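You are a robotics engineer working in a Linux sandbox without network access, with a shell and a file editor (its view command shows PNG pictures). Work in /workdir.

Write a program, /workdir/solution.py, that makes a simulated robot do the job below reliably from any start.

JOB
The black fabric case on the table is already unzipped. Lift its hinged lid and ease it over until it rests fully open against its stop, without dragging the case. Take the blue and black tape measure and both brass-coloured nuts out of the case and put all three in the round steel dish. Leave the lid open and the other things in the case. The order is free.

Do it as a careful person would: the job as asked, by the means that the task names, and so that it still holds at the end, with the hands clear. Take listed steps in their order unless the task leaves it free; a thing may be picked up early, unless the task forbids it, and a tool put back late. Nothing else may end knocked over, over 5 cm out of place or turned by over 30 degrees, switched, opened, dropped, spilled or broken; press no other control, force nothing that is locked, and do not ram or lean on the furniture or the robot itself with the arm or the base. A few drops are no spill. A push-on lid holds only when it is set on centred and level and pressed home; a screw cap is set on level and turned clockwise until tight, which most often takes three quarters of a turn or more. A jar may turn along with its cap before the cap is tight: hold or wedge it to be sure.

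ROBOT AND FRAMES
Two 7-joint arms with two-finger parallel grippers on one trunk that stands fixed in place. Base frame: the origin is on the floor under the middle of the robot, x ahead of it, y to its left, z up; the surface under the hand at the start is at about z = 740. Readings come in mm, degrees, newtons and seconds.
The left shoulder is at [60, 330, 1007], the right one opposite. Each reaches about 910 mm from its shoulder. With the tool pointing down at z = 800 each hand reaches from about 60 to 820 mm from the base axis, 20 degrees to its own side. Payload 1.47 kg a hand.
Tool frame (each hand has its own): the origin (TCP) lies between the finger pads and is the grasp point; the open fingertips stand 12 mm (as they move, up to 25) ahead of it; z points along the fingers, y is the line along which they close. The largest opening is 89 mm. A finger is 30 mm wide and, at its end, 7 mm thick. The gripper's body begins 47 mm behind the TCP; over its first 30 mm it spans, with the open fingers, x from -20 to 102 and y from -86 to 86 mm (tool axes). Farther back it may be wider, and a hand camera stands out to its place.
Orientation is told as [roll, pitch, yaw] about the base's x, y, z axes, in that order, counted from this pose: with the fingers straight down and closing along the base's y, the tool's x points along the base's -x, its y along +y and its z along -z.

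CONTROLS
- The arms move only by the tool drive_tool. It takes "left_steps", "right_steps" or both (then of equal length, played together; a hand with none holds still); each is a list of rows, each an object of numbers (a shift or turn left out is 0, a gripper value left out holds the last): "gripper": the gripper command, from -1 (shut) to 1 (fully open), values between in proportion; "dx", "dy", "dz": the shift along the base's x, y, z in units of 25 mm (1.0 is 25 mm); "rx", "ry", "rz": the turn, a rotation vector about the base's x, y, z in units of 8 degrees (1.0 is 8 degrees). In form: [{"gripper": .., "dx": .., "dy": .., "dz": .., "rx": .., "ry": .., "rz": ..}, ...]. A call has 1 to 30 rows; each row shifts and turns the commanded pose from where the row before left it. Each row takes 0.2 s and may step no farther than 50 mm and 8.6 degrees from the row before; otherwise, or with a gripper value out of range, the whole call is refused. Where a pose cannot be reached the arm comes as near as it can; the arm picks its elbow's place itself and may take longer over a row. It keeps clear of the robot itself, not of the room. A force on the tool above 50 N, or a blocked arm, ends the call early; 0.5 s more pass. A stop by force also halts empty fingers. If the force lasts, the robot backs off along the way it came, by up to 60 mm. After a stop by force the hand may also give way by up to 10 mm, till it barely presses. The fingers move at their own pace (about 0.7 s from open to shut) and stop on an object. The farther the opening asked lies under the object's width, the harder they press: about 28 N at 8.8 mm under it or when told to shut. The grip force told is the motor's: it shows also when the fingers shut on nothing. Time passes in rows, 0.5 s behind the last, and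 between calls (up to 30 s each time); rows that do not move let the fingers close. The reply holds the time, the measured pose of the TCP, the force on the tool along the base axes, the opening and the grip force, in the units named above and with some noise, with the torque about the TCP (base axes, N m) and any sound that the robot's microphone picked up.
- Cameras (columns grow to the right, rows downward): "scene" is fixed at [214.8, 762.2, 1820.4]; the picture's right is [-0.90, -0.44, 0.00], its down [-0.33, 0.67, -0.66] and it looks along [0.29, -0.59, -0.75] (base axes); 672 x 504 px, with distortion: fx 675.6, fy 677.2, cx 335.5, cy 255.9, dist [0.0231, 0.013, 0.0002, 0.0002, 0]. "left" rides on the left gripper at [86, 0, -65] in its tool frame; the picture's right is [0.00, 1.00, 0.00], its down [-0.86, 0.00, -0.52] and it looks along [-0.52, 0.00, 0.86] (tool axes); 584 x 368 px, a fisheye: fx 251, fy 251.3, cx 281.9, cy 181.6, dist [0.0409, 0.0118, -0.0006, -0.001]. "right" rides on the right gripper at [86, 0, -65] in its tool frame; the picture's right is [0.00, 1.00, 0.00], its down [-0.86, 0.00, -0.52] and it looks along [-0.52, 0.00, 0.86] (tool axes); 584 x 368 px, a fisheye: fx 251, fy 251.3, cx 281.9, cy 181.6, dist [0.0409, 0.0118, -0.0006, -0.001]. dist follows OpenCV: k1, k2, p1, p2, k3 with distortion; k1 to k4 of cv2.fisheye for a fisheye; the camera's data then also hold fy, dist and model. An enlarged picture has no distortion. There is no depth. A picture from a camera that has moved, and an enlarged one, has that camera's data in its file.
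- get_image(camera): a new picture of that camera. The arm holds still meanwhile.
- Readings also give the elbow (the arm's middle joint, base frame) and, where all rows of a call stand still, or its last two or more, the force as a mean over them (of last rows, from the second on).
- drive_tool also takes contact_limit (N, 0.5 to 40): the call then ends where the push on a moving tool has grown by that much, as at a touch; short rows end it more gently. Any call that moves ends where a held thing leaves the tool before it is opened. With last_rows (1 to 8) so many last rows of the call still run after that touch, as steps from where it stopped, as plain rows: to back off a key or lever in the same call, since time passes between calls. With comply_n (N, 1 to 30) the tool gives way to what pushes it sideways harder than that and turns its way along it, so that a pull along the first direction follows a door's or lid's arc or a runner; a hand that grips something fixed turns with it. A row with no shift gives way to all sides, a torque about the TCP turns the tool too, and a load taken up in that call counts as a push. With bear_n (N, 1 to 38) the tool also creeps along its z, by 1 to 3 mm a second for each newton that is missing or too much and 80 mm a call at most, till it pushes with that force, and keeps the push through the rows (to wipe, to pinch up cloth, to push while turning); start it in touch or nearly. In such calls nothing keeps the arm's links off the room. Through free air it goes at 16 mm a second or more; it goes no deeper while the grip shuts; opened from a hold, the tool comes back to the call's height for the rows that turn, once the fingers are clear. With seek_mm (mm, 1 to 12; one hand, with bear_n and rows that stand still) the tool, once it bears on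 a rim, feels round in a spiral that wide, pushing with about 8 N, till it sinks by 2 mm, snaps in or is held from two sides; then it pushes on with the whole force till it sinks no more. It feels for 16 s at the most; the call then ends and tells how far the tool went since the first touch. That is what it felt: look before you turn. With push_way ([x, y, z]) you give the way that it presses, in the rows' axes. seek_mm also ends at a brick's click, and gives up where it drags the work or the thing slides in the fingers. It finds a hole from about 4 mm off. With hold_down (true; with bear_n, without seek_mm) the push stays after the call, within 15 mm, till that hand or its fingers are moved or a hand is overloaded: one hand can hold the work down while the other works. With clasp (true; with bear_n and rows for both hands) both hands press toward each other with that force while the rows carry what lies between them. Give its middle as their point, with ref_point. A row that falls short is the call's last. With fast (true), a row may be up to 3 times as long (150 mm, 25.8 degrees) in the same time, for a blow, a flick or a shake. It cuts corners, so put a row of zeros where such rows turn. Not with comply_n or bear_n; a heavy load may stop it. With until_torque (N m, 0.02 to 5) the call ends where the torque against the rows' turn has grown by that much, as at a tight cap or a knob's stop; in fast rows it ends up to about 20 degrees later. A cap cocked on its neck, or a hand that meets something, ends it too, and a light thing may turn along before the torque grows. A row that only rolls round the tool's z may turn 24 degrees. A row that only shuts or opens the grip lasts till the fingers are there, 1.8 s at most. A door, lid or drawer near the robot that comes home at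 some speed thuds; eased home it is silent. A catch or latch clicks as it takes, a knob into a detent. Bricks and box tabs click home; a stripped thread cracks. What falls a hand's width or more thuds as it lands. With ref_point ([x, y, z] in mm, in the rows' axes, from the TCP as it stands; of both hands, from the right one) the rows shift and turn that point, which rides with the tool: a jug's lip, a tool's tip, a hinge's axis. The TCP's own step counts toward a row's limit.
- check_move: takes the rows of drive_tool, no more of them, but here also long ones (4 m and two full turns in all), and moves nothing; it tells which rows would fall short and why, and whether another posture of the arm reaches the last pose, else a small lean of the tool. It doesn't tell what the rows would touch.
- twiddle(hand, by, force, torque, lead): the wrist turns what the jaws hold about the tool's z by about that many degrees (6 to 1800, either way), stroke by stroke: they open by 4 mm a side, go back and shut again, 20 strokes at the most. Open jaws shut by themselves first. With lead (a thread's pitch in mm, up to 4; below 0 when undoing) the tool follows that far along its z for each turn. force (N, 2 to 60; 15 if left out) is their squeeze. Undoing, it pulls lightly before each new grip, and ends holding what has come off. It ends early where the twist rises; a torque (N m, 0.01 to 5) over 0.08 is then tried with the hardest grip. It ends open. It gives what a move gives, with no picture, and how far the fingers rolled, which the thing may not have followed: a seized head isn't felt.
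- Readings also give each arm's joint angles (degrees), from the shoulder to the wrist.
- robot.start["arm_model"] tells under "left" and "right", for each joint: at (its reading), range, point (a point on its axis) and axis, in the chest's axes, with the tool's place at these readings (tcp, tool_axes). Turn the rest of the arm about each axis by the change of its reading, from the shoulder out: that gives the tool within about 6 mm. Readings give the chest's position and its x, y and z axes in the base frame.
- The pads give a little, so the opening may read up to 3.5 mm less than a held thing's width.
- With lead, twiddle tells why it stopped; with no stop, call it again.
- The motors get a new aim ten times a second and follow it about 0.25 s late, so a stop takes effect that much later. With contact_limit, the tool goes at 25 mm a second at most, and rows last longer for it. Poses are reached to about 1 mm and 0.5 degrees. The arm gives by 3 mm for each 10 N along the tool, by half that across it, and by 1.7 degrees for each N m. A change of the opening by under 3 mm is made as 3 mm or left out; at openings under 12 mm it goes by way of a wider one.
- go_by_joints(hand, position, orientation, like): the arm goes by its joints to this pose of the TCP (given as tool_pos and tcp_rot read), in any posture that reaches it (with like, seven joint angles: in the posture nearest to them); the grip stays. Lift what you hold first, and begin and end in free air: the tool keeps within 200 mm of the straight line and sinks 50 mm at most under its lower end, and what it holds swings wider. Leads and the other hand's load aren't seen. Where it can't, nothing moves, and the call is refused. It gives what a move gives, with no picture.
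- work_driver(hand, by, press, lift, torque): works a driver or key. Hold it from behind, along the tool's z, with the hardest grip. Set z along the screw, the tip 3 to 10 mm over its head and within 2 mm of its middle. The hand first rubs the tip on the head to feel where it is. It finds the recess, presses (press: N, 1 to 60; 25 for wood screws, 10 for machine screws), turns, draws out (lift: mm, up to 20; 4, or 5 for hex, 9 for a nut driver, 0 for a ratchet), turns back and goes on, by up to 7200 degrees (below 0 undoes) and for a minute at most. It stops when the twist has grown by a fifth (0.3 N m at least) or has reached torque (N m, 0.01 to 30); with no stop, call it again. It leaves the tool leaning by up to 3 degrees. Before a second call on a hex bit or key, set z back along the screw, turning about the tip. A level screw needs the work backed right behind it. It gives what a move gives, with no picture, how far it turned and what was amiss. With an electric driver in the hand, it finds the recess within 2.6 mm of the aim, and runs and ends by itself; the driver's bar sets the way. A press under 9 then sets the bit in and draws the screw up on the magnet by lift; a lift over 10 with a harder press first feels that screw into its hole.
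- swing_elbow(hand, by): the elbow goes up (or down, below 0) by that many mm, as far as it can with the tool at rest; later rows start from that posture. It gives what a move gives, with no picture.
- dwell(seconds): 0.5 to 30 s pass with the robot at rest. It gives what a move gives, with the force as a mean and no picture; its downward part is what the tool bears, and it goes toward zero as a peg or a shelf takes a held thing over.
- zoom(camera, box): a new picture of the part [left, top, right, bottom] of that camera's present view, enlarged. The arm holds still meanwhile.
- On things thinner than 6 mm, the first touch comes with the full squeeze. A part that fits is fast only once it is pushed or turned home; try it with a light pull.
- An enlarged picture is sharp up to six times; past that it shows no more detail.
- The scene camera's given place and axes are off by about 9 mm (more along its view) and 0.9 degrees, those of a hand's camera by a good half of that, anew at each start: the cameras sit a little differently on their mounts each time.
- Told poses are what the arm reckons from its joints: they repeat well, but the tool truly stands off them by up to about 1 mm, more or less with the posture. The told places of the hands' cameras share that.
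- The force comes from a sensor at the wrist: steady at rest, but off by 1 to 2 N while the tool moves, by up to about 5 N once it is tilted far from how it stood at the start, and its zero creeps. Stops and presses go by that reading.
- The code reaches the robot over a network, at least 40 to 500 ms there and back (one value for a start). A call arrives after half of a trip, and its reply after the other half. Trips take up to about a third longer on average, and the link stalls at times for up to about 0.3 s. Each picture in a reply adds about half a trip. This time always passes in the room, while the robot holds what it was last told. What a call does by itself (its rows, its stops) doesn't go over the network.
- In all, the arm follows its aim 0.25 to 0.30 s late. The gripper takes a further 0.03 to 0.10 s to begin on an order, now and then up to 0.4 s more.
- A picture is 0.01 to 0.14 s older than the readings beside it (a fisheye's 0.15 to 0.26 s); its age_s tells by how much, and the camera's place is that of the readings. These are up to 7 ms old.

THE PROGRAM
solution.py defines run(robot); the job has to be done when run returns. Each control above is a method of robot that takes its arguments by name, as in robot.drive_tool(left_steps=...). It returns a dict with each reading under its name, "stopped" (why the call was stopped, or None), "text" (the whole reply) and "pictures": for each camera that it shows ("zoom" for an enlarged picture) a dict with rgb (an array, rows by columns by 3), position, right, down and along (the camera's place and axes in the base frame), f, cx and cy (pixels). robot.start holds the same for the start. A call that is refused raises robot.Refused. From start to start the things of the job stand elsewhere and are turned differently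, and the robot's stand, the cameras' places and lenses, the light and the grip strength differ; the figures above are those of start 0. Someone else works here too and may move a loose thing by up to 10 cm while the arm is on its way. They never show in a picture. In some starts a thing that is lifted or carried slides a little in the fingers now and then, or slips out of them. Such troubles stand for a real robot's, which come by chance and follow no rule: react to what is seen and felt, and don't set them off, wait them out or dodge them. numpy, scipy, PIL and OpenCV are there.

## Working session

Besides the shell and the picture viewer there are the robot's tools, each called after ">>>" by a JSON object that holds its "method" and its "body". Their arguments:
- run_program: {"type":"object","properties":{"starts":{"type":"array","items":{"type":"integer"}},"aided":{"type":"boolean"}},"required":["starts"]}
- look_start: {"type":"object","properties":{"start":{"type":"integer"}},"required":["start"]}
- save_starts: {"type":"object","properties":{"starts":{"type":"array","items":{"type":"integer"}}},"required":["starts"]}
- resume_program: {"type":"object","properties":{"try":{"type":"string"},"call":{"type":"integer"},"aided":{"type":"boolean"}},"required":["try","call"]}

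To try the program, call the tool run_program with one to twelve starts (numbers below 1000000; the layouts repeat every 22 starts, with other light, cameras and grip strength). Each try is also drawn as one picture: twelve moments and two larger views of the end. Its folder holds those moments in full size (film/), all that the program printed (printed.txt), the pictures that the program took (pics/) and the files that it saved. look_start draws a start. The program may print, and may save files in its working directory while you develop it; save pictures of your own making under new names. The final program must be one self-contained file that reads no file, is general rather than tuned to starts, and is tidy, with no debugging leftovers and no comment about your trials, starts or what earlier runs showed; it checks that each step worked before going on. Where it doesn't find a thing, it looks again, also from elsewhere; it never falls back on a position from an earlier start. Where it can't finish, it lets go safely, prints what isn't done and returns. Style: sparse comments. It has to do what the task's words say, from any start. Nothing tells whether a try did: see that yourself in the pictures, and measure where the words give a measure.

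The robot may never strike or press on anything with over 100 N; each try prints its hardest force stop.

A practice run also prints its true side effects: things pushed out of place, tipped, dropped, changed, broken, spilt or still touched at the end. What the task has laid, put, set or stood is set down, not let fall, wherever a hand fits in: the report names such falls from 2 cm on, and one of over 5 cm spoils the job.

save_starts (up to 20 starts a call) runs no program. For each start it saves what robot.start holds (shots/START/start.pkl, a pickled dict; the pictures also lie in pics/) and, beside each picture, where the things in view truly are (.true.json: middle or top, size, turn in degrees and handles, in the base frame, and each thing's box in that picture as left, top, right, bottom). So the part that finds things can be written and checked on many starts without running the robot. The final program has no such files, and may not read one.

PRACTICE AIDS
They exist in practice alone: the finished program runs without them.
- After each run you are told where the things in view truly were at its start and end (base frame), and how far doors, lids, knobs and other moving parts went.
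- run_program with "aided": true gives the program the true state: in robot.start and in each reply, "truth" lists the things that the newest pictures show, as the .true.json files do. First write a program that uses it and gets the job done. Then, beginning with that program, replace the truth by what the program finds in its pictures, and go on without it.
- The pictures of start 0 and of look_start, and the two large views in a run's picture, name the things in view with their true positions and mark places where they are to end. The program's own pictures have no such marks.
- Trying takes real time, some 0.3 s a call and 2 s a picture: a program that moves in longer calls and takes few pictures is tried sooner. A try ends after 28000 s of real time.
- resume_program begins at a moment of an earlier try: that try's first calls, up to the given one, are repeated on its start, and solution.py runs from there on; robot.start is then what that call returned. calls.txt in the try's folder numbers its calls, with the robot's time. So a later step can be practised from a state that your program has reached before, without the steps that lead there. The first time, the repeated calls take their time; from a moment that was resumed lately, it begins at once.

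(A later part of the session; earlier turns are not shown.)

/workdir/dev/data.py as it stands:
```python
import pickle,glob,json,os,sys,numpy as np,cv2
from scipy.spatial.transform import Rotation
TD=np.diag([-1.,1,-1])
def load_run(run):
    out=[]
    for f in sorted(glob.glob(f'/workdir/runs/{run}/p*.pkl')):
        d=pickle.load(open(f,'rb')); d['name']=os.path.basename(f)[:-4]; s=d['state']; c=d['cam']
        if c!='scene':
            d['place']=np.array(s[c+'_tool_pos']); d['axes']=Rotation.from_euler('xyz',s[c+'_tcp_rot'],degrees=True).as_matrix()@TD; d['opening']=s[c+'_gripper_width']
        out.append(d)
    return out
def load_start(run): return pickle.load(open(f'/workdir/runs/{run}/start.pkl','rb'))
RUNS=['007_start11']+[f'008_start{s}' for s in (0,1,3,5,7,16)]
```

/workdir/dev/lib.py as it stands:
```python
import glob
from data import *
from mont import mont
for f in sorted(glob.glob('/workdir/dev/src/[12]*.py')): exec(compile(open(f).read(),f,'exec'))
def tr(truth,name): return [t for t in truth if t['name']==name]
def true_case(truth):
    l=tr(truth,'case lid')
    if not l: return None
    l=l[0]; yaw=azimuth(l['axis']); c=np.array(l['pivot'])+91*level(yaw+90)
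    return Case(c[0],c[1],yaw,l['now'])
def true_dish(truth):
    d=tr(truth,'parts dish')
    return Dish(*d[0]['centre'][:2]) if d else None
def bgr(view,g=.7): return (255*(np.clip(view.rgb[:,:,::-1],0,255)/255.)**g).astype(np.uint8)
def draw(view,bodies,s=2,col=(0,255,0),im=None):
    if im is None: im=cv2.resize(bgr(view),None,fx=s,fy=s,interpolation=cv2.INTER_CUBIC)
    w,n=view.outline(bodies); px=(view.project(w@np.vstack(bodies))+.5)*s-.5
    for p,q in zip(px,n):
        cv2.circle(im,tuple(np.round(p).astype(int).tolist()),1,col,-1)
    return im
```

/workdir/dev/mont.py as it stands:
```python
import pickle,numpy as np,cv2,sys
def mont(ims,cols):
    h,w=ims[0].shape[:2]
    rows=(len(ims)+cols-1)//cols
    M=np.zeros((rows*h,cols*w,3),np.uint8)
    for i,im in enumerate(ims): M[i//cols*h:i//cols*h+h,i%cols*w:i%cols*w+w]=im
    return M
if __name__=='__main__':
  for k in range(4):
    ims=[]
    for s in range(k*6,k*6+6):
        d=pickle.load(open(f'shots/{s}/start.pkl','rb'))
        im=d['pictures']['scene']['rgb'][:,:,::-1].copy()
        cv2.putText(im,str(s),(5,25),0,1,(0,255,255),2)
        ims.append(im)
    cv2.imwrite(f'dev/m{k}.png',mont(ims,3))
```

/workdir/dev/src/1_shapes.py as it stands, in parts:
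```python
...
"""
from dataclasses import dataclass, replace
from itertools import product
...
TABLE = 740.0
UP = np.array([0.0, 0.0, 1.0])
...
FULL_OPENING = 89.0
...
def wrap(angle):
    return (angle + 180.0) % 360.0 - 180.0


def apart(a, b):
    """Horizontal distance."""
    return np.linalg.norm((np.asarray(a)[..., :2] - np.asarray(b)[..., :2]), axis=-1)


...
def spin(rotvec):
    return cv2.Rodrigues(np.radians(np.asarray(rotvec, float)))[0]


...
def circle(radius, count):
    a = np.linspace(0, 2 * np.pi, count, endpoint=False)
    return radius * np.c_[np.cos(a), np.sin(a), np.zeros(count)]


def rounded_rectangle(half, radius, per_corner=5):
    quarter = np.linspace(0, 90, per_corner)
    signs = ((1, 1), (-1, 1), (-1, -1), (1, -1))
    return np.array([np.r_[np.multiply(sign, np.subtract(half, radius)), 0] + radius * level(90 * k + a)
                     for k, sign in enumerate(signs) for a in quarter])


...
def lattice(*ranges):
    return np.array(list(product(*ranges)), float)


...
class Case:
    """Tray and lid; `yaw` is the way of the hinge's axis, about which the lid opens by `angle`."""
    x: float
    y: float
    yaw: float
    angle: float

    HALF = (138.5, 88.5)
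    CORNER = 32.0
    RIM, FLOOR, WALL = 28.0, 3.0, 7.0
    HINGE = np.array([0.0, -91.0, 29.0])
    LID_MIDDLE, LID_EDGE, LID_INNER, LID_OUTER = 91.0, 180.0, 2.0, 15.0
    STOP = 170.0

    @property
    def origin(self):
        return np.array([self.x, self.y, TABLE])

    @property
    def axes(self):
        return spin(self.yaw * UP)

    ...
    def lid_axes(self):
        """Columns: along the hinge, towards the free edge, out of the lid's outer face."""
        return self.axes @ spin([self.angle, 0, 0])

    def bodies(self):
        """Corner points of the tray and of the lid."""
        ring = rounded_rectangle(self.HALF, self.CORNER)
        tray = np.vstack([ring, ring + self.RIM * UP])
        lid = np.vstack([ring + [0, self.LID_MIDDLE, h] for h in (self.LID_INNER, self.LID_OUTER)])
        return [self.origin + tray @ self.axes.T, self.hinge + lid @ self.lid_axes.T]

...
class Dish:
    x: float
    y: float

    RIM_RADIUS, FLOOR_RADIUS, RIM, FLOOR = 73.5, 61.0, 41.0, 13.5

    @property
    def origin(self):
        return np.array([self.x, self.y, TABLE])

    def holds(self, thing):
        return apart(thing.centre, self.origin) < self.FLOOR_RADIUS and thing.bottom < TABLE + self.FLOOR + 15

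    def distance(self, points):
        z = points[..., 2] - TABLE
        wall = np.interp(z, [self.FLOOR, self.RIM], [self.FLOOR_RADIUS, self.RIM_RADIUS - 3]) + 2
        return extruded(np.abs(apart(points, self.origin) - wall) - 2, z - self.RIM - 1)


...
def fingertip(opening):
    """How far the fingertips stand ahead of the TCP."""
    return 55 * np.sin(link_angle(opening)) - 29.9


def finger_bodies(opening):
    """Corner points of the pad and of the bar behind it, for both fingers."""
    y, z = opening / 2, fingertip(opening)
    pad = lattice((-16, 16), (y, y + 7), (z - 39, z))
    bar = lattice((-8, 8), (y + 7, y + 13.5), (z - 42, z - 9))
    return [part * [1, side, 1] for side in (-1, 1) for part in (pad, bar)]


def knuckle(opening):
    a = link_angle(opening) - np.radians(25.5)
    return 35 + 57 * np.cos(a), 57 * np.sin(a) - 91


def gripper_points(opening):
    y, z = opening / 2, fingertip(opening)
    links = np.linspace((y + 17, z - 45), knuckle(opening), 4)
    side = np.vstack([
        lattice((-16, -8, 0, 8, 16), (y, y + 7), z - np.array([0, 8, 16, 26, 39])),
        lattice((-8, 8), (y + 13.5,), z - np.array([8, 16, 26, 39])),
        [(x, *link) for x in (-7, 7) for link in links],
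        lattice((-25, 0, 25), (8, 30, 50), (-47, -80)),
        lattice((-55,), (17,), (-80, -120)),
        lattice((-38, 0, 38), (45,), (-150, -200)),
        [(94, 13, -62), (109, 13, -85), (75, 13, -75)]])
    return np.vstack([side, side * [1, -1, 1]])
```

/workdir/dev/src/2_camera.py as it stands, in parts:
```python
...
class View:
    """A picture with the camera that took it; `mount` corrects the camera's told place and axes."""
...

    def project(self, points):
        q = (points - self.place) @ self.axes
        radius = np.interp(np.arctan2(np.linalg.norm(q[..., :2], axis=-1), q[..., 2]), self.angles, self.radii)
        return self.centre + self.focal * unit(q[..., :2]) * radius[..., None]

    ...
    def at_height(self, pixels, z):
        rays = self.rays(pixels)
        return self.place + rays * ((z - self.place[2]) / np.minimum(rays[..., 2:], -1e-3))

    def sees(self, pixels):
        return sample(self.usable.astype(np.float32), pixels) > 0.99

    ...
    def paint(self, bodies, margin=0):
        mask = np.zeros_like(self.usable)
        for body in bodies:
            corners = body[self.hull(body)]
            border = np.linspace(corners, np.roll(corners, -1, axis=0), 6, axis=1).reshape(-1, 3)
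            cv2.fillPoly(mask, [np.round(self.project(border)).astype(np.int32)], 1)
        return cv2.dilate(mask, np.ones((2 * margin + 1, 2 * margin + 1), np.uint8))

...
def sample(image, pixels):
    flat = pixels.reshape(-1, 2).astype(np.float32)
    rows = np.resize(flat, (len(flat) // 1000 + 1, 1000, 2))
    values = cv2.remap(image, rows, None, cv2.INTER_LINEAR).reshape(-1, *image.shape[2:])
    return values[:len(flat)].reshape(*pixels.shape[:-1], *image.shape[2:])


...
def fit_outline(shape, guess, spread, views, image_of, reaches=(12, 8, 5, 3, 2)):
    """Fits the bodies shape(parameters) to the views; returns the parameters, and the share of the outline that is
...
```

View /workdir/dev/v.png

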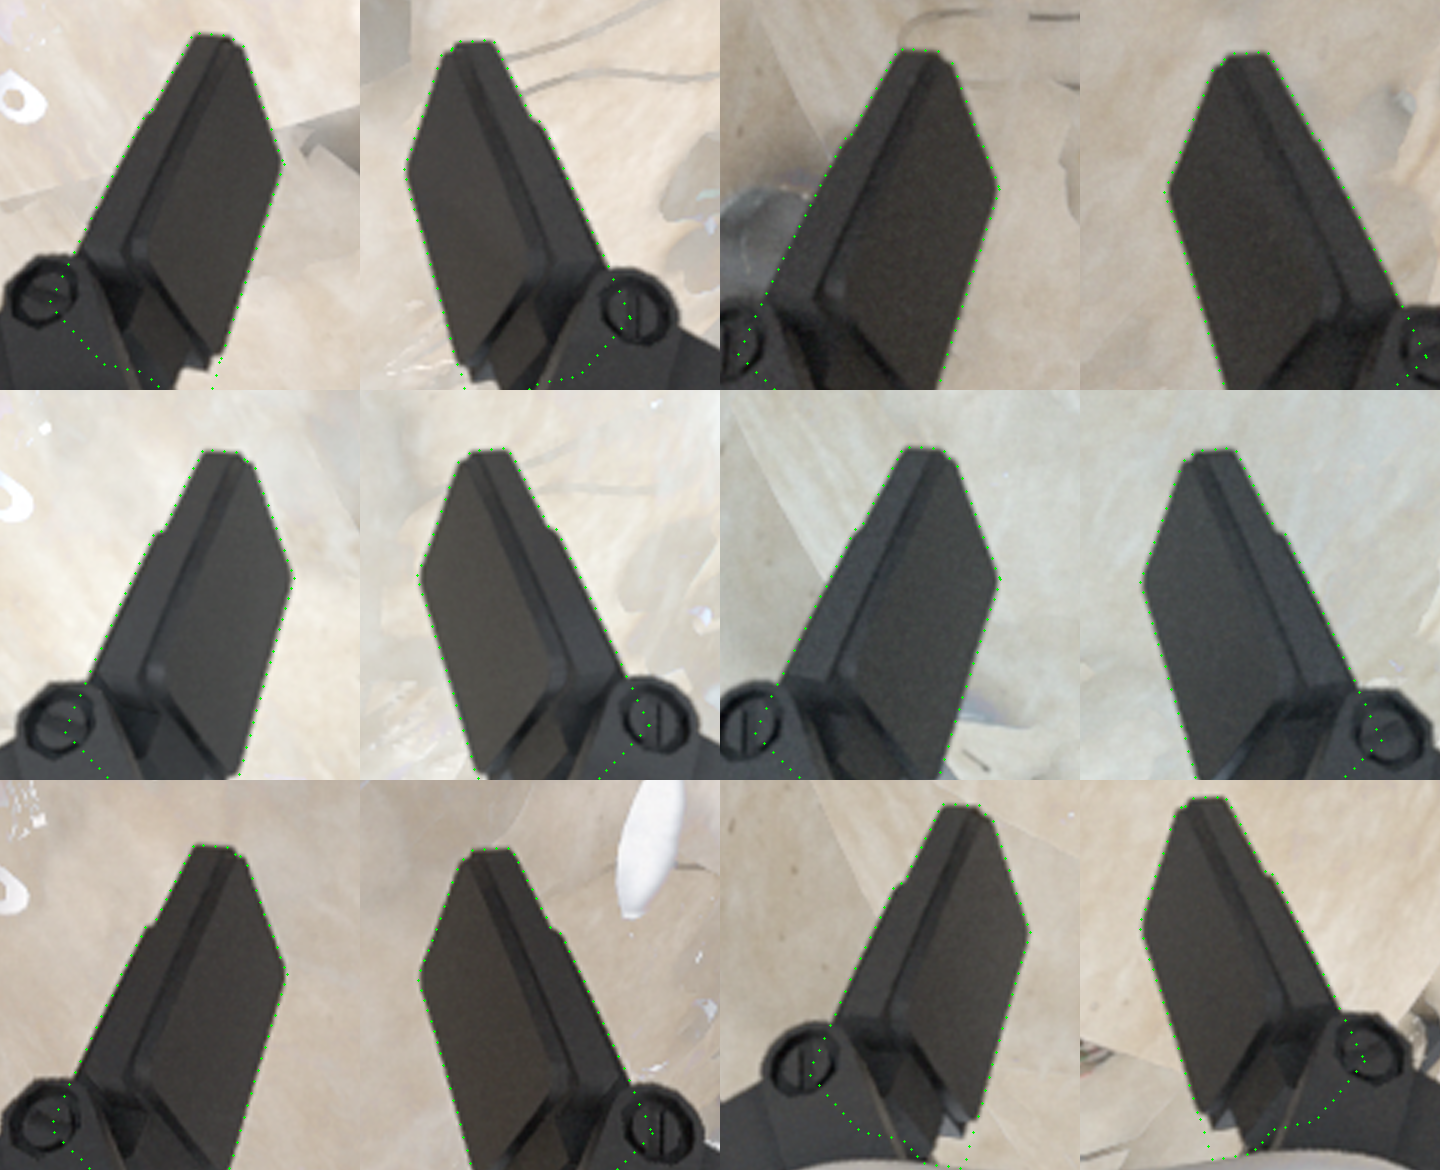

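```bash
cd /workdir/dev; cat > t_col.py <<'EOF'
from lib import *
import pickle
mounts=pickle.load(open('mounts2.pkl','rb'))
ims=[]
for run in RUNS:
    P=load_run(run); st=load_start(run)
    pic=st['pictures']['left']; A=Rotation.from_euler('xyz',st['left_tcp_rot'],degrees=True).as_matrix()@TD
    p=[q for q in P if 'down_nut' in q['name']][-1]
    print(run,(A.T@(np.array(pic['position'])-st['left_tool_pos'])).round(1),(A.T@pic['along']).round(4),(p['axes'].T@(p['pic']['position']-p['place'])).round(1))
    row=[]
    for p in [[q for q in P if 'look' in q['name'] and q['cam']=='left'][0],[q for q in P if 'done_nut' in q['name']][-1]]:
        rgb=cv2.GaussianBlur(p['pic']['rgb'].astype(np.float32),(0,0),.8); r,g,b=rgb.transpose(2,0,1)
        y=(np.minimum(r,g)-b)/(np.maximum(r,g)+12); bl=(b-np.maximum(r,g*.9))/(b+12)
        row+=[p['pic']['rgb'][:,:,::-1],cv2.applyColorMap(np.clip(y/.6*255,0,255).astype(np.uint8),cv2.COLORMAP_TURBO),cv2.applyColorMap(np.clip(bl/.6*255,0,255).astype(np.uint8),cv2.COLORMAP_TURBO)]
    ims+=[i[0:300,130:450] for i in row]
cv2.imwrite('v.png',mont(ims[:36],6))
EOF
python3 t_col.py
```

```text
007_start11 [ 85.5   0.3 -63.6] [-5.154e-01 -6.000e-04  8.569e-01] [ 86.7  -0.5 -63.9]
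008_start0 [ 86.   -0.7 -63.8] [-5.179e-01 -4.000e-04  8.555e-01] [ 86.6   0.6 -63.8]
008_start1 [ 86.7  -0.2 -63.8] [-5.166e-01  8.000e-04  8.562e-01] [ 85.8  -0.3 -63.9]
008_start3 [ 85.4   0.1 -63.5] [-0.5171 -0.0011  0.856 ] [ 86.5  -0.2 -63.4]
008_start5 [ 87.    0.6 -63.8] [-0.5168  0.0009  0.8561] [ 85.7  -0.3 -63.6]
008_start7 [ 86.3   0.3 -64. ] [-5.165e-01  4.000e-04  8.564e-01] [ 86.2  -0.2 -63.8]
008_start16 [ 85.9   0.3 -64.2] [-5.166e-01  2.000e-04  8.562e-01] [ 86.3   0.3 -63.7]
```

View /workdir/dev/v.png

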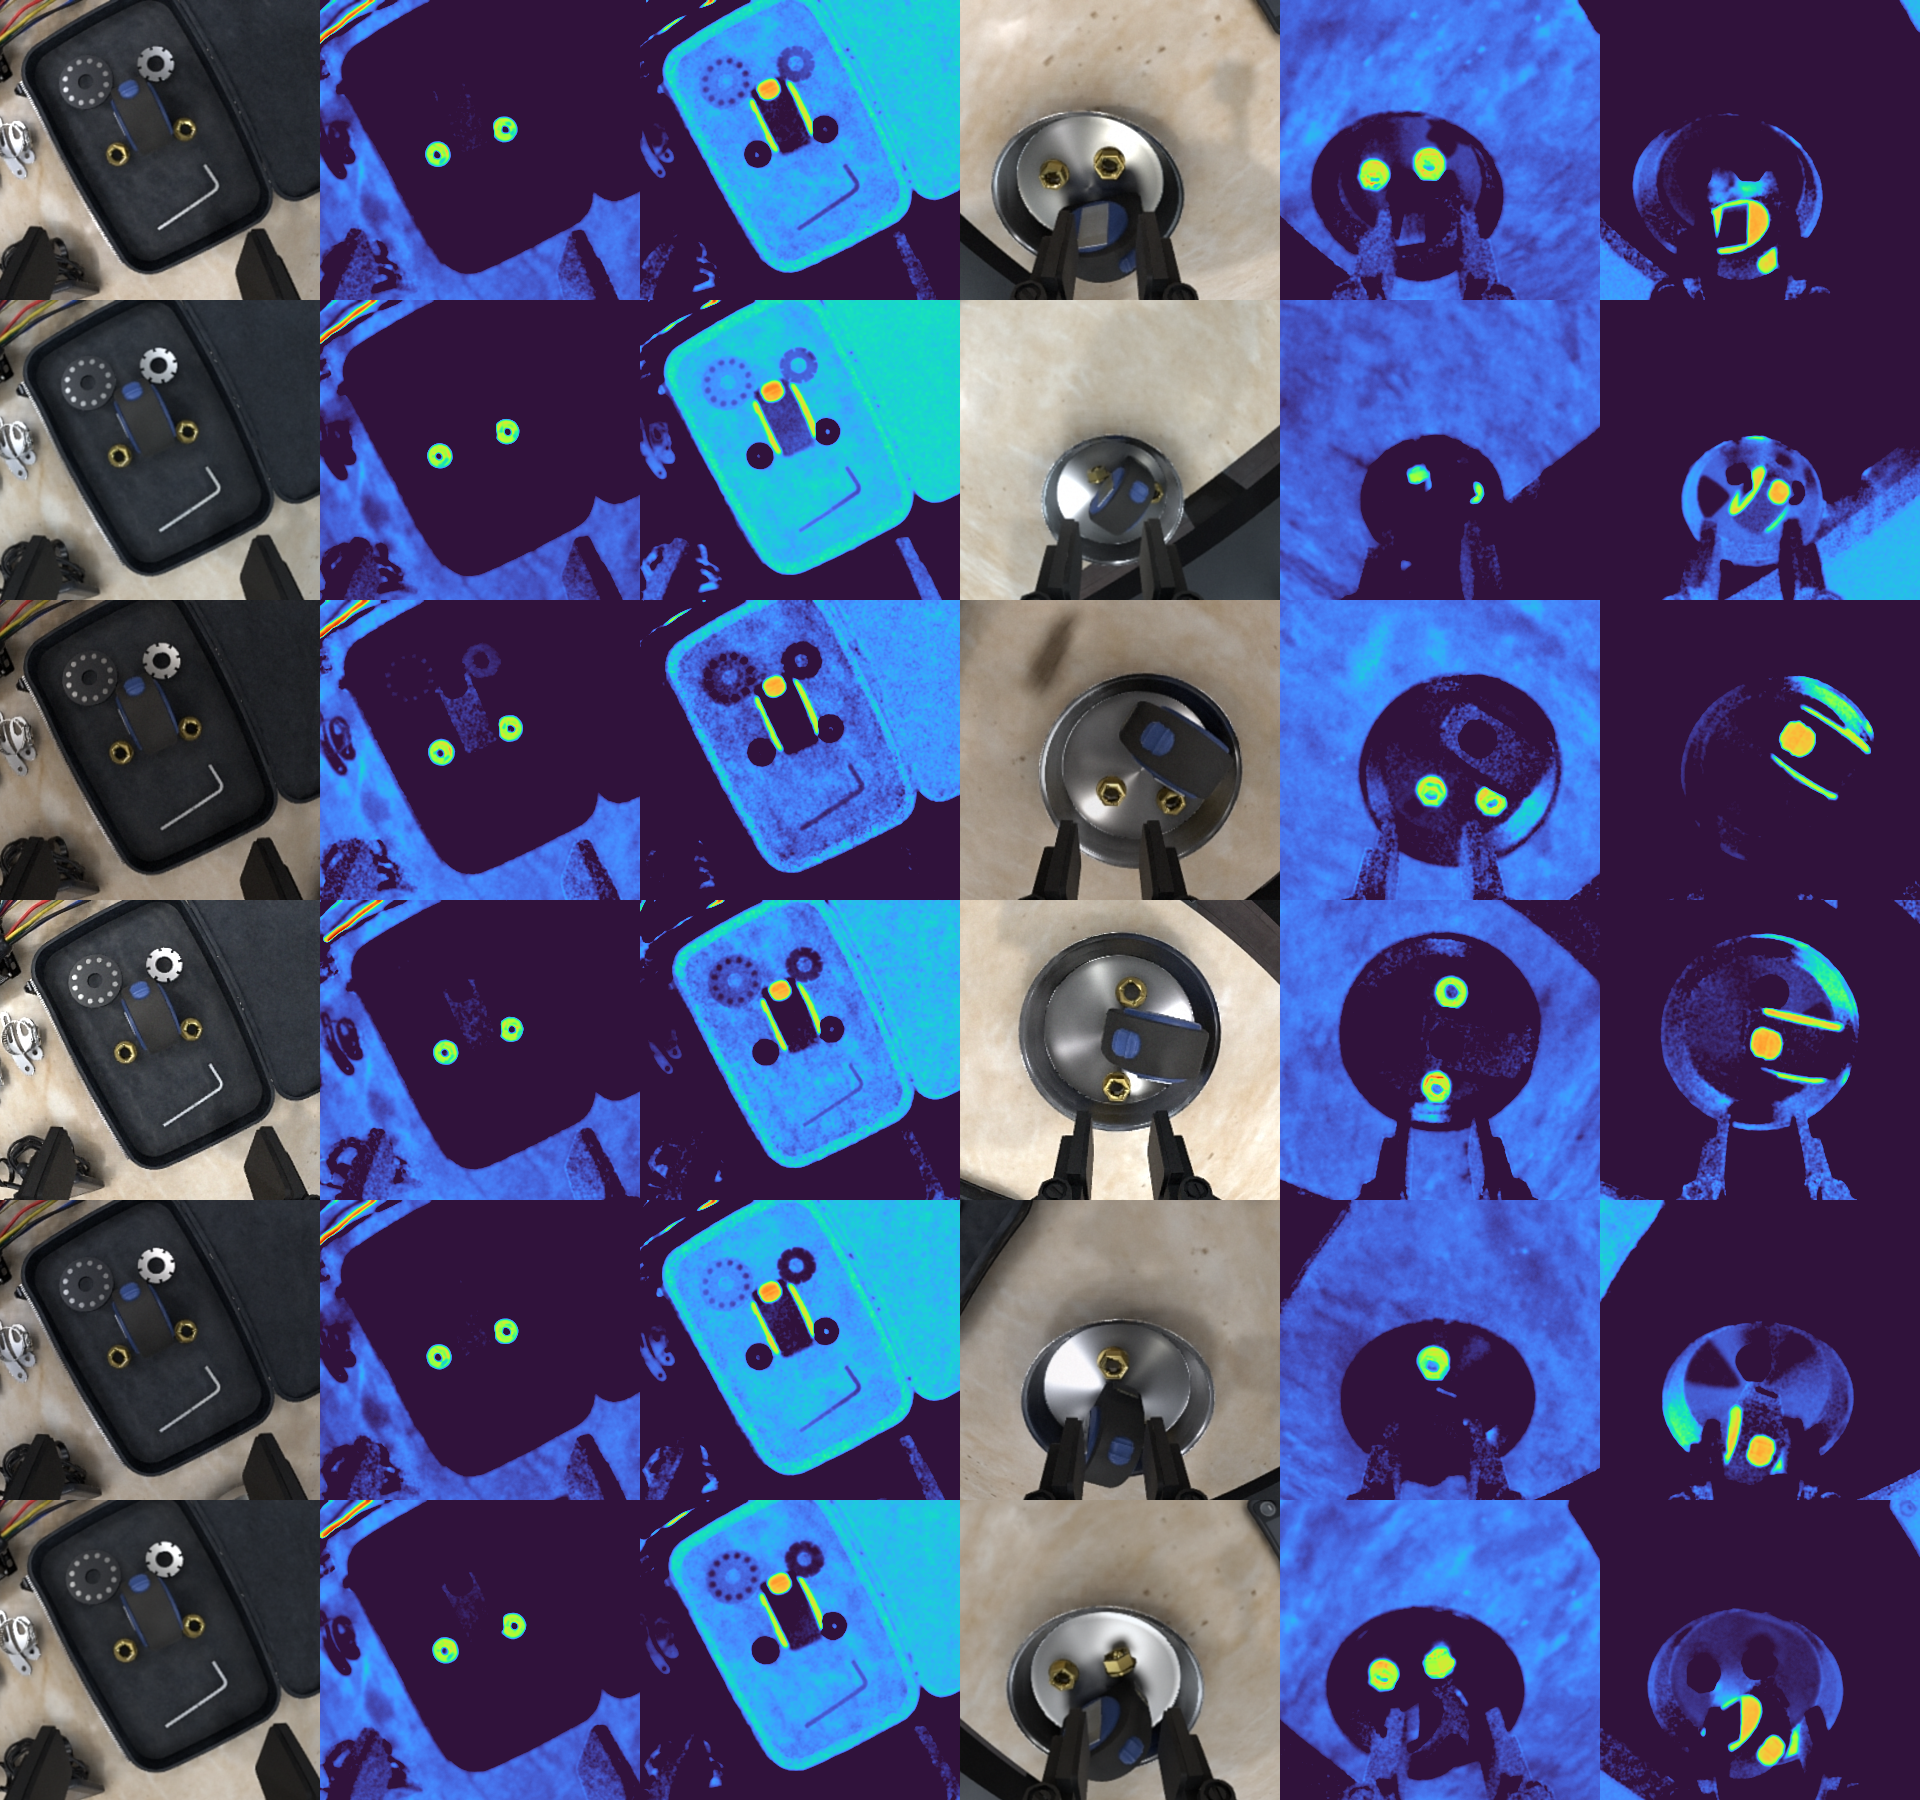

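```bash
cd /workdir/dev; python3 - <<'EOF'
import re
s=open('src/1_shapes.py').read()
s=s.replace('''    HALF = (138.5, 88.5)
    CORNER = 32.0
    RIM, FLOOR, WALL = 28.0, 3.0, 7.0
    HINGE = np.array([0.0, -91.0, 29.0])
    LID_MIDDLE, LID_EDGE, LID_INNER, LID_OUTER = 91.0, 180.0, 2.0, 15.0''','''    HALF = (139.0, 88.0)
    CORNER = 31.5
    RIM, FLOOR, WALL = 27.5, 3.0, 7.0
    HINGE = np.array([0.0, -93.0, 29.0])
    LID_MIDDLE, LID_EDGE, LID_INNER, LID_OUTER = 91.5, 180.0, 1.5, 14.0''')
s=s.replace('RIM_RADIUS, FLOOR_RADIUS, RIM, FLOOR = 73.5, 61.0, 41.0, 13.5','RIM_RADIUS, FLOOR_RADIUS, RIM, FLOOR = 74.0, 61.0, 41.5, 13.5')
s=s.replace('''    def holds(self, thing):''','''    def bodies(self):
        return [self.origin + np.vstack([circle(self.RIM_RADIUS, 48) + self.RIM * UP, circle(self.FLOOR_RADIUS + 1, 48)])]

    def holds(self, thing):''')
a=s.index('def finger_bodies'); b=s.index('def knuckle')
s=s[:a]+'''def finger_bodies(opening):
    """Corner points of the pad, its plate and the bar behind it, for both fingers."""
    y, z = opening / 2, fingertip(opening) - 2.0
    pad = lattice((-13.7, 13.7), (y - 0.4, y + 3), (z - 37, z))
    plate = lattice((-15.7, 15.7), (y + 0.7, y + 6.8), (z - 37, z))
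    bar = lattice((-8, 8), (y + 4, y + 13.5), (z - 37, z - 9.3))
    return [part * [1, side, 1] for side in (-1, 1) for part in (pad, plate, bar)]


'''+s[b:]
s=s.replace('''def gripper_points(''','''def gripper_bodies(opening):
    """What the hand's own camera sees of the gripper."""
    y, z = opening / 2, fingertip(opening)
    out, back = knuckle(opening)
    links = np.vstack([lattice((-16, 16), (y, y + 25), (z - 40,)), lattice((-10, 10), (y + 6, y + 22), (z - 33,)),
                       lattice((-12, 12), (out + 8,), (back + 6,)), lattice((-16, 16), (8, out), (back - 12,))])
    return finger_bodies(opening) + [links, links * [1, -1, 1], lattice((-30, 27), (-50, 50), (-75, -47))]


def gripper_points(''')
open('src/1_shapes.py','w').write(s)
EOF
cat >> src/2_camera.py <<'EOF'


class HandCamera:
    """Learns how a hand's camera sits on its mount from where it shows the open fingers."""

    def __init__(self):
        self.mount = np.zeros(6)
        self.brightest, self.poses = 0, []

    def view(self, picture, place, axes, opening):
        if opening > FULL_OPENING - 1 and len(self.poses) < 6:
            self.learn(picture, place, axes, opening)
        view = View(picture, self.mount)
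        view.usable &= 1 - view.paint([place + body @ axes.T for body in gripper_bodies(opening)], 3)
        return view

    def learn(self, picture, place, axes, opening):
        self.brightest = np.maximum(self.brightest, picture["rgb"])
        self.poses.append(np.array([picture["position"] - place, picture["right"], picture["down"], picture["along"]]) @ axes)
        pose = dict(zip(("position", "right", "down", "along"), np.mean(self.poses, axis=0)))
        view = View({**picture, **pose, "rgb": self.brightest})

        def fingers(mount):
            return [view.place + ((body - view.place) @ view.axes - mount[:3]) @ spin(mount[3:]) @ view.axes.T
                    for body in finger_bodies(opening)]

        mount, _, support = fit_outline(fingers, np.zeros(6), [3, 3, 5, 0.15, 0.15, 0.3], [view], lambda v: v.grey,
                                        (24, 16, 10, 6, 3, 2))
        if support > 0.45:
            self.mount = mount
        self.support = support
EOF
sed -i 's/+91\*level/+93*level/' lib.py
cat >> lib.py <<'EOF'
def views_of(run):
    st=load_start(run); cams={c:HandCamera() for c in('left','right')}
    for c in cams:
        cams[c].view(st['pictures'][c],np.array(st[c+'_tool_pos']),Rotation.from_euler('xyz',st[c+'_tcp_rot'],degrees=True).as_matrix()@TD,st[c+'_gripper_width'])
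    P=load_run(run)
    for p in P:
        c=p['cam']
        if c=='scene': p['view']=View(p['pic']); continue
        p['view']=cams[c].view(p['pic'],p['place'],p['axes'],p['opening']); p['mount']=cams[c].mount; p['sup']=cams[c].support
    return P
EOF
cat > t_cal.py <<'EOF'
from lib import *
import pickle,time
mounts=pickle.load(open('mounts2.pkl','rb')); ims=[]
for run in RUNS:
    t=time.time(); P=views_of(run)
    for cam in('left','right'):
        L=[p for p in P if p['cam']==cam]
        print(run,cam,mounts[run,cam].round(1),'d',(L[0]['mount']-mounts[run,cam]).round(1),(L[-1]['mount']-mounts[run,cam]).round(1),round(L[0]['sup'],2),round(L[-1]['sup'],2),round(time.time()-t,1))
    if run in RUNS[2:5]:
      for nm in('p02','hover_tape','hover_nut','carry_nut'):
        v=[p for p in P if nm in p['name']][0]['view']; im=bgr(v).copy(); cs,_=cv2.findContours(v.usable,cv2.RETR_LIST,cv2.CHAIN_APPROX_NONE); cv2.drawContours(im,cs,-1,(0,255,0),1); ims.append(im[180:])
cv2.imwrite('v.png',mont(ims,3))
EOF
python3 t_cal.py
```

```text
007_start11 left [ 2.2  1.9 -1.7 -0.2  0.1 -0.5] d [ 0.2  0.2 -0.4  0.1 -0.1 -0. ] [ 0.2  0.5 -0.2  0.2 -0.1 -0.1] 0.79 0.79 1.1
007_start11 right [-0.5  1.7  9.1 -0.3 -0.1 -0.3] d [-0.9  0.5  0.9  0.3  0.  -0. ] [-0.8  0.8  1.   0.3  0.  -0.1] 0.81 0.83 1.1
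008_start0 left [-0.8 -1.2 -0.3 -0.2  0.7  0. ] d [ 1.7  0.5 -0.6  0.2 -0.6  0.1] [ 1.2  0.9 -0.4  0.2 -0.6  0.1] 0.8 0.8 1.2
008_start0 right [ 2.1  0.3  3.4  0.1 -0.2  0. ] d [-0.3 -0.7  0.5 -0.   0.2 -0.1] [-1.2 -0.5  0.5 -0.   0.2 -0.2] 0.78 0.78 1.2
008_start1 left [ 0.8 -1.5  1.6  0.   0.1 -0.2] d [ 0.7  0.2 -0.5 -0.  -0.1  0.1] [ 0.4 -0.1 -0.5 -0.  -0.1  0. ] 0.81 0.82 1.1
008_start1 right [-0.7  2.6 -4.5 -0.8  0.1  0.6] d [ 0.3  1.1  0.8  0.8 -0.1  0. ] [ 0.5  0.8  0.8  0.8 -0.1  0.1] 0.75 0.77 1.1
008_start3 left [-5.6 -0.3 -8.3 -1.   0.4 -0.2] d [ 1.1  1.8 -1.   1.  -0.3  0.2] [ 1.5  2.  -0.6  1.  -0.3  0.1] 0.81 0.81 1.1
008_start3 right [-1.7 -2.2  2.  -0.4  0.1 -0.1] d [ 0.1  0.6  0.8  0.4 -0.2  0. ] [ 0.2  1.1  1.1  0.4 -0.1 -0. ] 0.8 0.79 1.1
008_start5 left [-1.8  0.2 -1.2  0.4  0.5  0.2] d [ 1.7 -0.3  0.  -0.4 -0.5  0.2] [ 1.6 -0.6 -0.4 -0.4 -0.4  0.2] 0.8 0.79 1.2
008_start5 right [-4.2 -4.   2.7 -0.1  0.7 -0.4] d [ 2.1  0.5  1.2  0.1 -0.7  0.2] [ 2.3  0.1  0.9  0.1 -0.7  0.2] 0.81 0.8 1.2
008_start7 left [-6.1  4.4  2.9  0.1  0.3  0.4] d [ 0.9 -0.  -0.  -0.  -0.3  0. ] [ 1.1 -0.1  0.1 -0.1 -0.3 -0. ] 0.84 0.82 1.2
008_start7 right [  2.6  -1.4 -12.5   0.3   0.8   0.1] d [ 1.5 -0.1 -0.6 -0.3 -0.8  0. ] [ 1.8 -0.2 -0.7 -0.3 -0.7  0. ] 0.8 0.82 1.2
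008_start16 left [-0.5  3.9  3.8 -0.7 -0.3  0.2] d [-0.4  1.2 -1.1  0.7  0.3  0.1] [ 0.2  1.4 -0.7  0.7  0.3  0.1] 0.81 0.8 1.1
008_start16 right [-2.2 -1.1  2.2 -0.1  0.  -0.1] d [-0.3 -0.   0.4  0.2 -0.1  0.1] [-0.2  0.3  0.5  0.2 -0.   0. ] 0.8 0.79 1.1
```

View /workdir/dev/v.png

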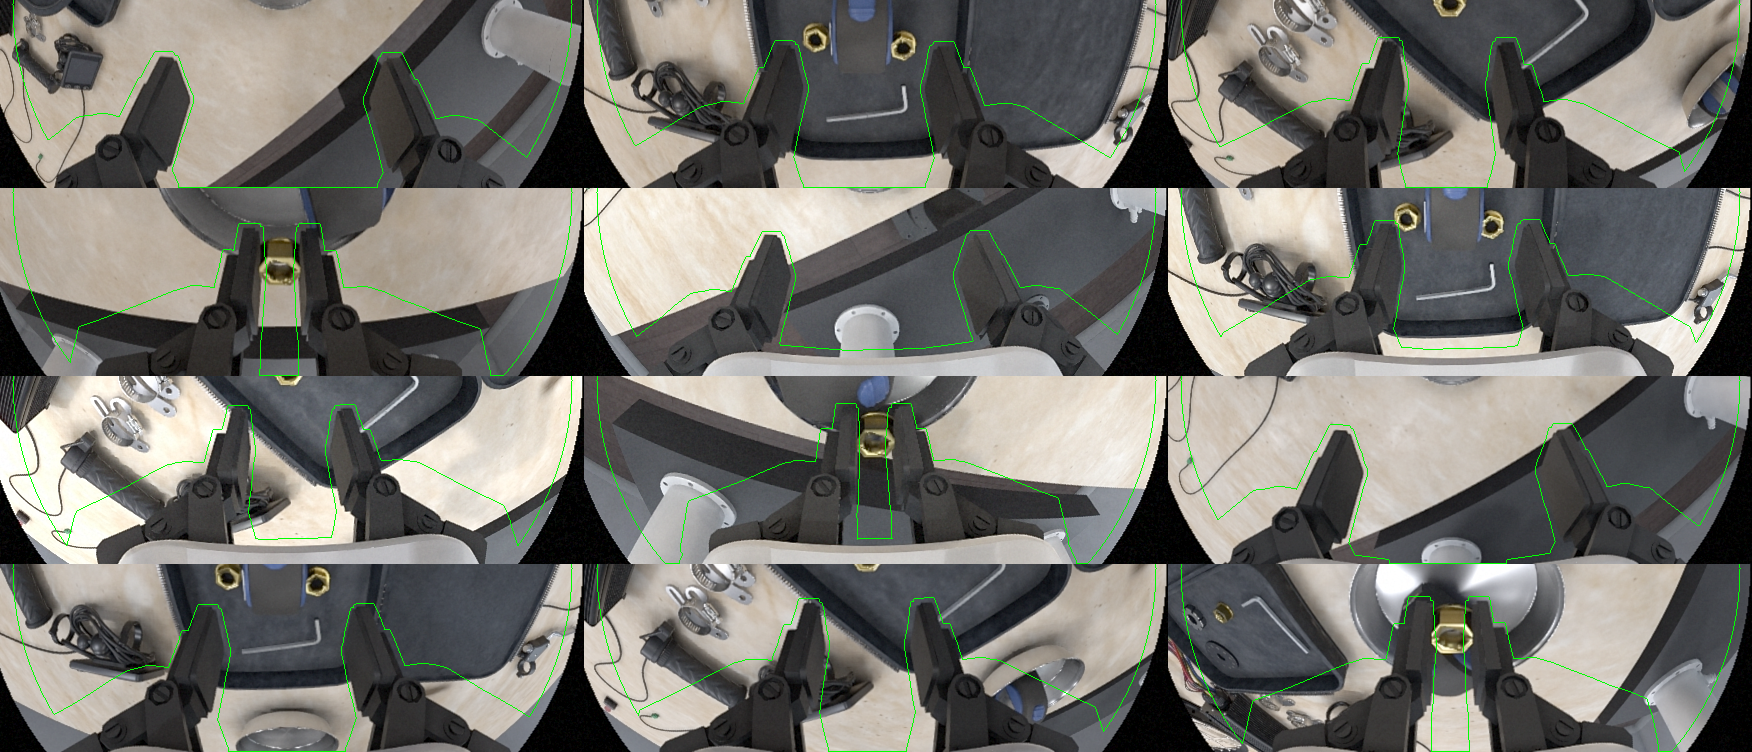

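```bash
cd /workdir/dev; cat > src/2_find.py <<'EOF'
# ---------------------------------------------------------------- finding the case and the dish

def peaks(score, count, gap):
    """Indices of the highest values that lie at least `gap` cells apart along the first two axes."""
    score = score.copy()
    for _ in range(count):
        index = np.unravel_index(np.argmax(score), score.shape)
        yield index
        score[tuple(slice(max(i - gap, 0), i + gap + 1) for i in index[:2])] = -np.inf


def fit_case(views, case, spread=(15, 15, 5, 5), reaches=(12, 8, 5, 3, 2)):
    found, seen, support = fit_outline(lambda p: Case(*p).bodies(), astuple(case), spread, views, lambda v: v.grey, reaches)
    return Case(*found), support * min(seen / 0.4, 1)


def search_case(views, angles):
    """The best fit among the places where a case would be dark inside and light around it."""
    cell, border = 12, 30
    xs, ys, zs = np.arange(200, 1050, cell), np.arange(-600, 601, cell), np.arange(6, 240, cell)
    space = lattice(xs, ys, TABLE + zs)
    darkness, looks = 0, 0
    for view in views:
        pixels = view.project(space)
        light = np.percentile(view.grey[view.usable > 0], 85)
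        darkness += view.sees(pixels) * np.clip((0.55 - sample(view.grey, pixels) / light) / 0.15, -1, 1)
        looks += view.sees(pixels)
    darkness = (darkness / np.maximum(looks, 1) ** 0.7).reshape(len(xs), len(ys), len(zs))
    darkness = np.pad(darkness.astype(np.float32), ((border, border), (border, border), (0, 0)))
    turns = list(product(range(0, 360, 8), angles))
    score = np.zeros((len(xs), len(ys), len(turns)), np.float32)
    inner = lattice(np.linspace(-120, 120, 6), (-70, 0, 70), (0,))
    around = rounded_rectangle(np.add(Case.HALF, 22), Case.CORNER + 22, 3)
    around = np.linspace(around, np.roll(around, 1, axis=0), 3, endpoint=False).reshape(-1, 3)
    for k, (yaw, angle) in enumerate(turns):
        case = Case(0, 0, yaw, angle)
        for points, weight in ((inner, 1), (around, -1)):
            on_lid = case.hinge + (points + [0, Case.LID_MIDDLE, 8]) @ case.lid_axes.T
            points = np.vstack([case.origin + points @ case.axes.T + 12 * UP, on_lid]) - TABLE * UP
            for i, j, h in np.clip(np.round(points / cell + [border, border, -0.5]).astype(int), 0, None):
                score[..., k] += darkness[i:i + len(xs), j:j + len(ys), h] * (weight / len(points))
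    starts = [Case(xs[i], ys[j], *turns[k]) for i, j, k in peaks(score, 4, 2)]
    return max((fit_case(views, start, (25, 25, 10, 20), (16, 12, 8, 5, 3, 2)) for start in starts), key=lambda fit: fit[1])


def fit_dish(views, dish, reaches=(8, 5, 3, 2)):
    found, seen, support = fit_outline(lambda p: Dish(*p).bodies(), astuple(dish), (10, 10), views, View.warmth, reaches)
    return Dish(*found), support * min(seen / 0.4, 1)


def search_dish(view, middle, radius):
    """Places in order of how well the picture's edges follow a rim about them, with that measure."""
    cell = 2.0
    steps = np.arange(-radius - 80, radius + 81, cell)
    plane = (lattice(steps, steps, (0,)) + at_height(middle, TABLE + Dish.RIM)).reshape(len(steps), len(steps), 3)
    pixels = view.project(plane)
    seen = cv2.erode(view.sees(pixels).astype(np.uint8), np.ones((5, 5), np.uint8))
    image = cv2.GaussianBlur(np.log(sample(view.warmth(), pixels) + 15), (0, 0), 1.0)
    slope = np.gradient(image, axis=0) + 1j * np.gradient(image, axis=1)
    edges = seen * slope ** 2 / (np.abs(slope) ** 2 + 0.02 ** 2)
    spokes = lattice(*2 * [np.arange(-40, 41)]).reshape(81, 81, 2) @ [cell, 1j * cell]
    ring = np.exp(-0.5 * ((np.abs(spokes) - Dish.RIM_RADIUS) / 2.0) ** 2)
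    kernel = ring * np.exp(2j * np.angle(spokes)) / ring.sum()
    score = cv2.filter2D(edges.real, -1, kernel.real) + cv2.filter2D(edges.imag, -1, kernel.imag)
    score[apart(plane, middle) > radius] = 0
    return [(Dish(*plane[index][:2]), score[index]) for index in peaks(score, 3, 15)]
EOF
sed -i 's/from dataclasses import dataclass, replace/from dataclasses import astuple, dataclass, replace/' src/1_shapes.py
python3 - <<'EOF'
s=open('/workdir/dev/src/2_camera.py').read()
s=s.replace('''    def project(self, points):''','''    def warmth(self):
        """High on wood, low on steel and on dark things."""
        return np.maximum(1.6 * self.rgb[..., 0] - self.rgb[..., 2], 0)

    def project(self, points):''')
open('/workdir/dev/src/2_camera.py','w').write(s)
EOF
cat >> lib.py <<'EOF'
def start_views(st):
    cams={c:HandCamera() for c in('left','right')}
    V={c:cams[c].view(st['pictures'][c],np.array(st[c+'_tool_pos']),Rotation.from_euler('xyz',st[c+'_tcp_rot'],degrees=True).as_matrix()@TD,st[c+'_gripper_width']) for c in cams}
    V['scene']=View(st['pictures']['scene']); return V,cams
def shot(n):
    st=pickle.load(open(f'/workdir/shots/{n}/start.pkl','rb')); T=[]
    for f in sorted(glob.glob(f'/workdir/shots/{n}/pics/*.true.json')):
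        j=json.load(open(f)); T+=j if isinstance(j,list) else j['things']
    return st,T
EOF
cat > t_start.py <<'EOF'
from lib import *
import time
for n in range(int(sys.argv[1]),int(sys.argv[2])):
    st,T=shot(n); V,cams=start_views(st); c=true_case(T); d=true_dish(T); t=time.time()
    f,s=search_case(list(V.values()),(10,50,90,170)); t1=time.time()-t
    e=np.subtract(astuple(f),astuple(c)); e[2]=wrap(e[2])
    out=f'{n} cal {cams["left"].support:.2f} {cams["right"].support:.2f} case {e.round(1)} {s:.2f} t{t1:.1f} dish'
    t=time.time()
    for k,v in V.items():
        r=search_dish(v,np.array([500,0,0]),520)
        out+=f' {k[0]}:{apart(r[0][0].origin,d.origin):.0f} {r[0][1]:.2f}/{r[1][1]:.2f}'
    print(out,f't{time.time()-t:.1f}',flush=True)
EOF
(OMP_NUM_THREADS=1 python3 t_start.py 0 20 > a.txt 2>&1 &  OMP_NUM_THREADS=1 python3 t_start.py 20 40 > b.txt 2>&1; wait); cat a.txt b.txt
```

```text
0 cal 0.75 0.58 case [  -1.9  -12.5 -179.9  -43.9] 0.55 t0.9 dish l:4 0.90/0.44 r:4 0.81/0.47 s:14 0.84/0.47 t0.5
1 cal 0.69 0.50 case [ 12.3 -17.8   1.1 -52.7] 0.47 t0.9 dish l:4 0.73/0.49 r:9 0.77/0.44 s:31 0.67/0.57 t0.5
2 cal 0.65 0.62 case [ -13.   -22.1 -179.4  -53.1] 0.65 t0.9 dish l:5 0.78/0.53 r:4 0.81/0.43 s:29 0.70/0.55 t0.5
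3 cal 0.75 0.56 case [   1.7   -1.8 -179.4  -63.3] 0.48 t0.9 dish l:9 0.91/0.43 r:1 0.79/0.54 s:16 0.86/0.48 t0.5
4 cal 0.69 0.50 case [  3.3 -19.5 177.7 -33. ] 0.49 t0.9 dish l:2 0.78/0.47 r:16 0.84/0.39 s:1 0.80/0.57 t0.5
5 cal 0.78 0.67 case [  -2.1   -4.4 -179.8  -47.2] 0.48 t0.9 dish l:4 0.80/0.47 r:2 0.87/0.52 s:8 0.81/0.62 t0.5
6 cal 0.68 0.65 case [  0.4 -23.  179.7   3.1] 0.43 t0.9 dish l:1 0.82/0.45 r:3 0.84/0.45 s:24 0.76/0.50 t0.5
7 cal 0.77 0.47 case [   0.2   -2.  -179.8  -44.5] 0.41 t0.9 dish l:1 0.85/0.43 r:41 0.72/0.51 s:15 0.78/0.52 t0.5
8 cal 0.70 0.57 case [  6.   -3.1 179.9   1.6] 0.37 t0.9 dish l:13 0.74/0.47 r:3 0.82/0.59 s:24 0.78/0.49 t0.5
9 cal 0.67 0.53 case [  0.9 -19.3 179.1 -37.4] 0.54 t0.9 dish l:2 0.89/0.45 r:16 0.80/0.56 s:12 0.88/0.56 t0.5
10 cal 0.67 0.47 case [  20.1  -16.2 -179.8   24.6] 0.51 t0.9 dish l:4 0.90/0.48 r:16 0.68/0.42 s:21 0.72/0.63 t0.5
11 cal 0.77 0.61 case [ -1.8  -4.2 178.6 -37.2] 0.48 t0.9 dish l:4 0.91/0.42 r:4 0.80/0.59 s:26 0.85/0.52 t0.5
12 cal 0.75 0.54 case [   8.2  -14.2 -179.7  -42.8] 0.54 t0.9 dish l:2 0.83/0.44 r:0 0.84/0.39 s:13 0.68/0.56 t0.5
13 cal 0.72 0.61 case [  2.3  -1.5 179.7 -53.2] 0.49 t0.9 dish l:3 0.69/0.57 r:4 0.85/0.46 s:33 0.75/0.53 t0.6
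14 cal 0.72 0.63 case [-12.7 -29.6 179.9 -24.7] 0.46 t0.9 dish l:5 0.89/0.42 r:4 0.74/0.50 s:30 0.78/0.54 t0.5
15 cal 0.67 0.39 case [-11.9 -11.8 179.8   9.2] 0.39 t1.0 dish l:5 0.92/0.45 r:1 0.77/0.52 s:23 0.85/0.45 t0.6
16 cal 0.73 0.60 case [-54.   35.8 -89.4 -43.3] 0.31 t0.9 dish l:12 0.74/0.42 r:4 0.73/0.56 s:35 0.79/0.51 t0.5
17 cal 0.77 0.54 case [  -0.4   -5.1 -179.6  -40.5] 0.57 t0.9 dish l:5 0.82/0.45 r:4 0.80/0.41 s:7 0.80/0.51 t0.5
18 cal 0.71 0.64 case [  -5.4   -8.7 -179.1  -45.6] 0.61 t0.9 dish l:3 0.81/0.48 r:3 0.63/0.37 s:13 0.73/0.50 t0.5
19 cal 0.80 0.53 case [ -0.5   1.4 179.9 -45.1] 0.52 t0.9 dish l:2 0.86/0.47 r:8 0.87/0.44 s:20 0.81/0.59 t0.5
20 cal 0.72 0.49 case [  0.7  -5.5  -0.7 -49.7] 0.54 t0.9 dish l:2 0.78/0.46 r:29 0.78/0.45 s:12 0.73/0.64 t0.5
21 cal 0.69 0.54 case [-10.2 -27.9 179.9 -37. ] 0.45 t0.9 dish l:3 0.77/0.42 r:6 0.73/0.60 s:25 0.90/0.46 t0.5
22 cal 0.69 0.63 case [ 6.60e+00 -1.00e-01  1.79e+02 -3.55e+01] 0.49 t0.9 dish l:4 0.90/0.43 r:2 0.75/0.43 s:26 0.70/0.47 t0.5
23 cal 0.73 0.58 case [  7.3   4.6 179.9 -26.5] 0.49 t0.9 dish l:1 0.71/0.45 r:5 0.79/0.39 s:8 0.60/0.54 t0.5
24 cal 0.77 0.52 case [  16.     5.  -179.7  -44.3] 0.48 t0.9 dish l:3 0.80/0.44 r:10 0.81/0.40 s:18 0.83/0.50 t0.5
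25 cal 0.74 0.46 case [-1.000e-01 -3.100e+00 -1.796e+02 -5.020e+01] 0.51 t0.9 dish l:4 0.88/0.47 r:40 0.79/0.41 s:17 0.81/0.51 t0.5
26 cal 0.71 0.62 case [  5.4 -12.8 179.6 -55.8] 0.59 t0.9 dish l:1 0.85/0.48 r:1 0.85/0.42 s:8 0.84/0.55 t0.5
27 cal 0.80 0.61 case [  3.8 -14.4 179.6 -34.3] 0.52 t0.9 dish l:2 0.84/0.44 r:4 0.87/0.53 s:13 0.56/0.47 t0.5
28 cal 0.71 0.60 case [  -3.7   -0.6 -179.2  -47.1] 0.48 t0.9 dish l:5 0.85/0.41 r:6 0.86/0.40 s:7 0.85/0.62 t0.5
29 cal 0.74 0.59 case [  1.4  -9.7  -1.4 -49. ] 0.52 t0.9 dish l:5 0.86/0.45 r:5 0.90/0.67 s:7 0.89/0.52 t0.5
30 cal 0.67 0.56 case [  0.8  -2.  180.    5.4] 0.48 t0.9 dish l:9 0.73/0.44 r:4 0.76/0.57 s:14 0.81/0.50 t0.5
31 cal 0.74 0.58 case [-1.2 -2.7  1.   0.4] 0.62 t0.9 dish l:4 0.87/0.42 r:3 0.89/0.58 s:13 0.81/0.53 t0.5
32 cal 0.66 0.63 case [   8.7  -10.6 -176.1  -52.6] 0.43 t1.0 dish l:0 0.89/0.45 r:3 0.71/0.43 s:24 0.89/0.55 t0.5
33 cal 0.65 0.57 case [ -4.   -5.8 179.8 -44.2] 0.46 t0.9 dish l:3 0.90/0.43 r:23 0.58/0.45 s:4 0.46/0.46 t0.5
34 cal 0.77 0.63 case [ -7.6 -36.6 179.5 -62.8] 0.53 t0.9 dish l:2 0.91/0.44 r:3 0.86/0.42 s:30 0.65/0.57 t0.5
35 cal 0.71 0.47 case [  0.6  -7.6   0.2 -37.4] 0.54 t1.0 dish l:5 0.87/0.46 r:20 0.80/0.39 s:12 0.67/0.46 t0.6
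36 cal 0.80 0.66 case [  4.2  -9.4 178.6 -53.2] 0.61 t0.9 dish l:5 0.89/0.45 r:2 0.84/0.58 s:1 0.86/0.56 t0.5
37 cal 0.76 0.40 case [  0.7  -3.4 179.5 -29.5] 0.52 t0.9 dish l:4 0.91/0.46 r:23 0.74/0.45 s:5 0.80/0.53 t0.5
38 cal 0.67 0.45 case [   5.6  -25.2 -178.9  -54. ] 0.43 t0.9 dish l:8 0.68/0.40 r:19 0.70/0.56 s:25 0.71/0.48 t0.5
39 cal 0.68 0.61 case [   0.4   -3.5 -179.8  -45.5] 0.68 t0.9 dish l:4 0.80/0.43 r:2 0.87/0.49 s:13 0.70/0.54 t0.5
```

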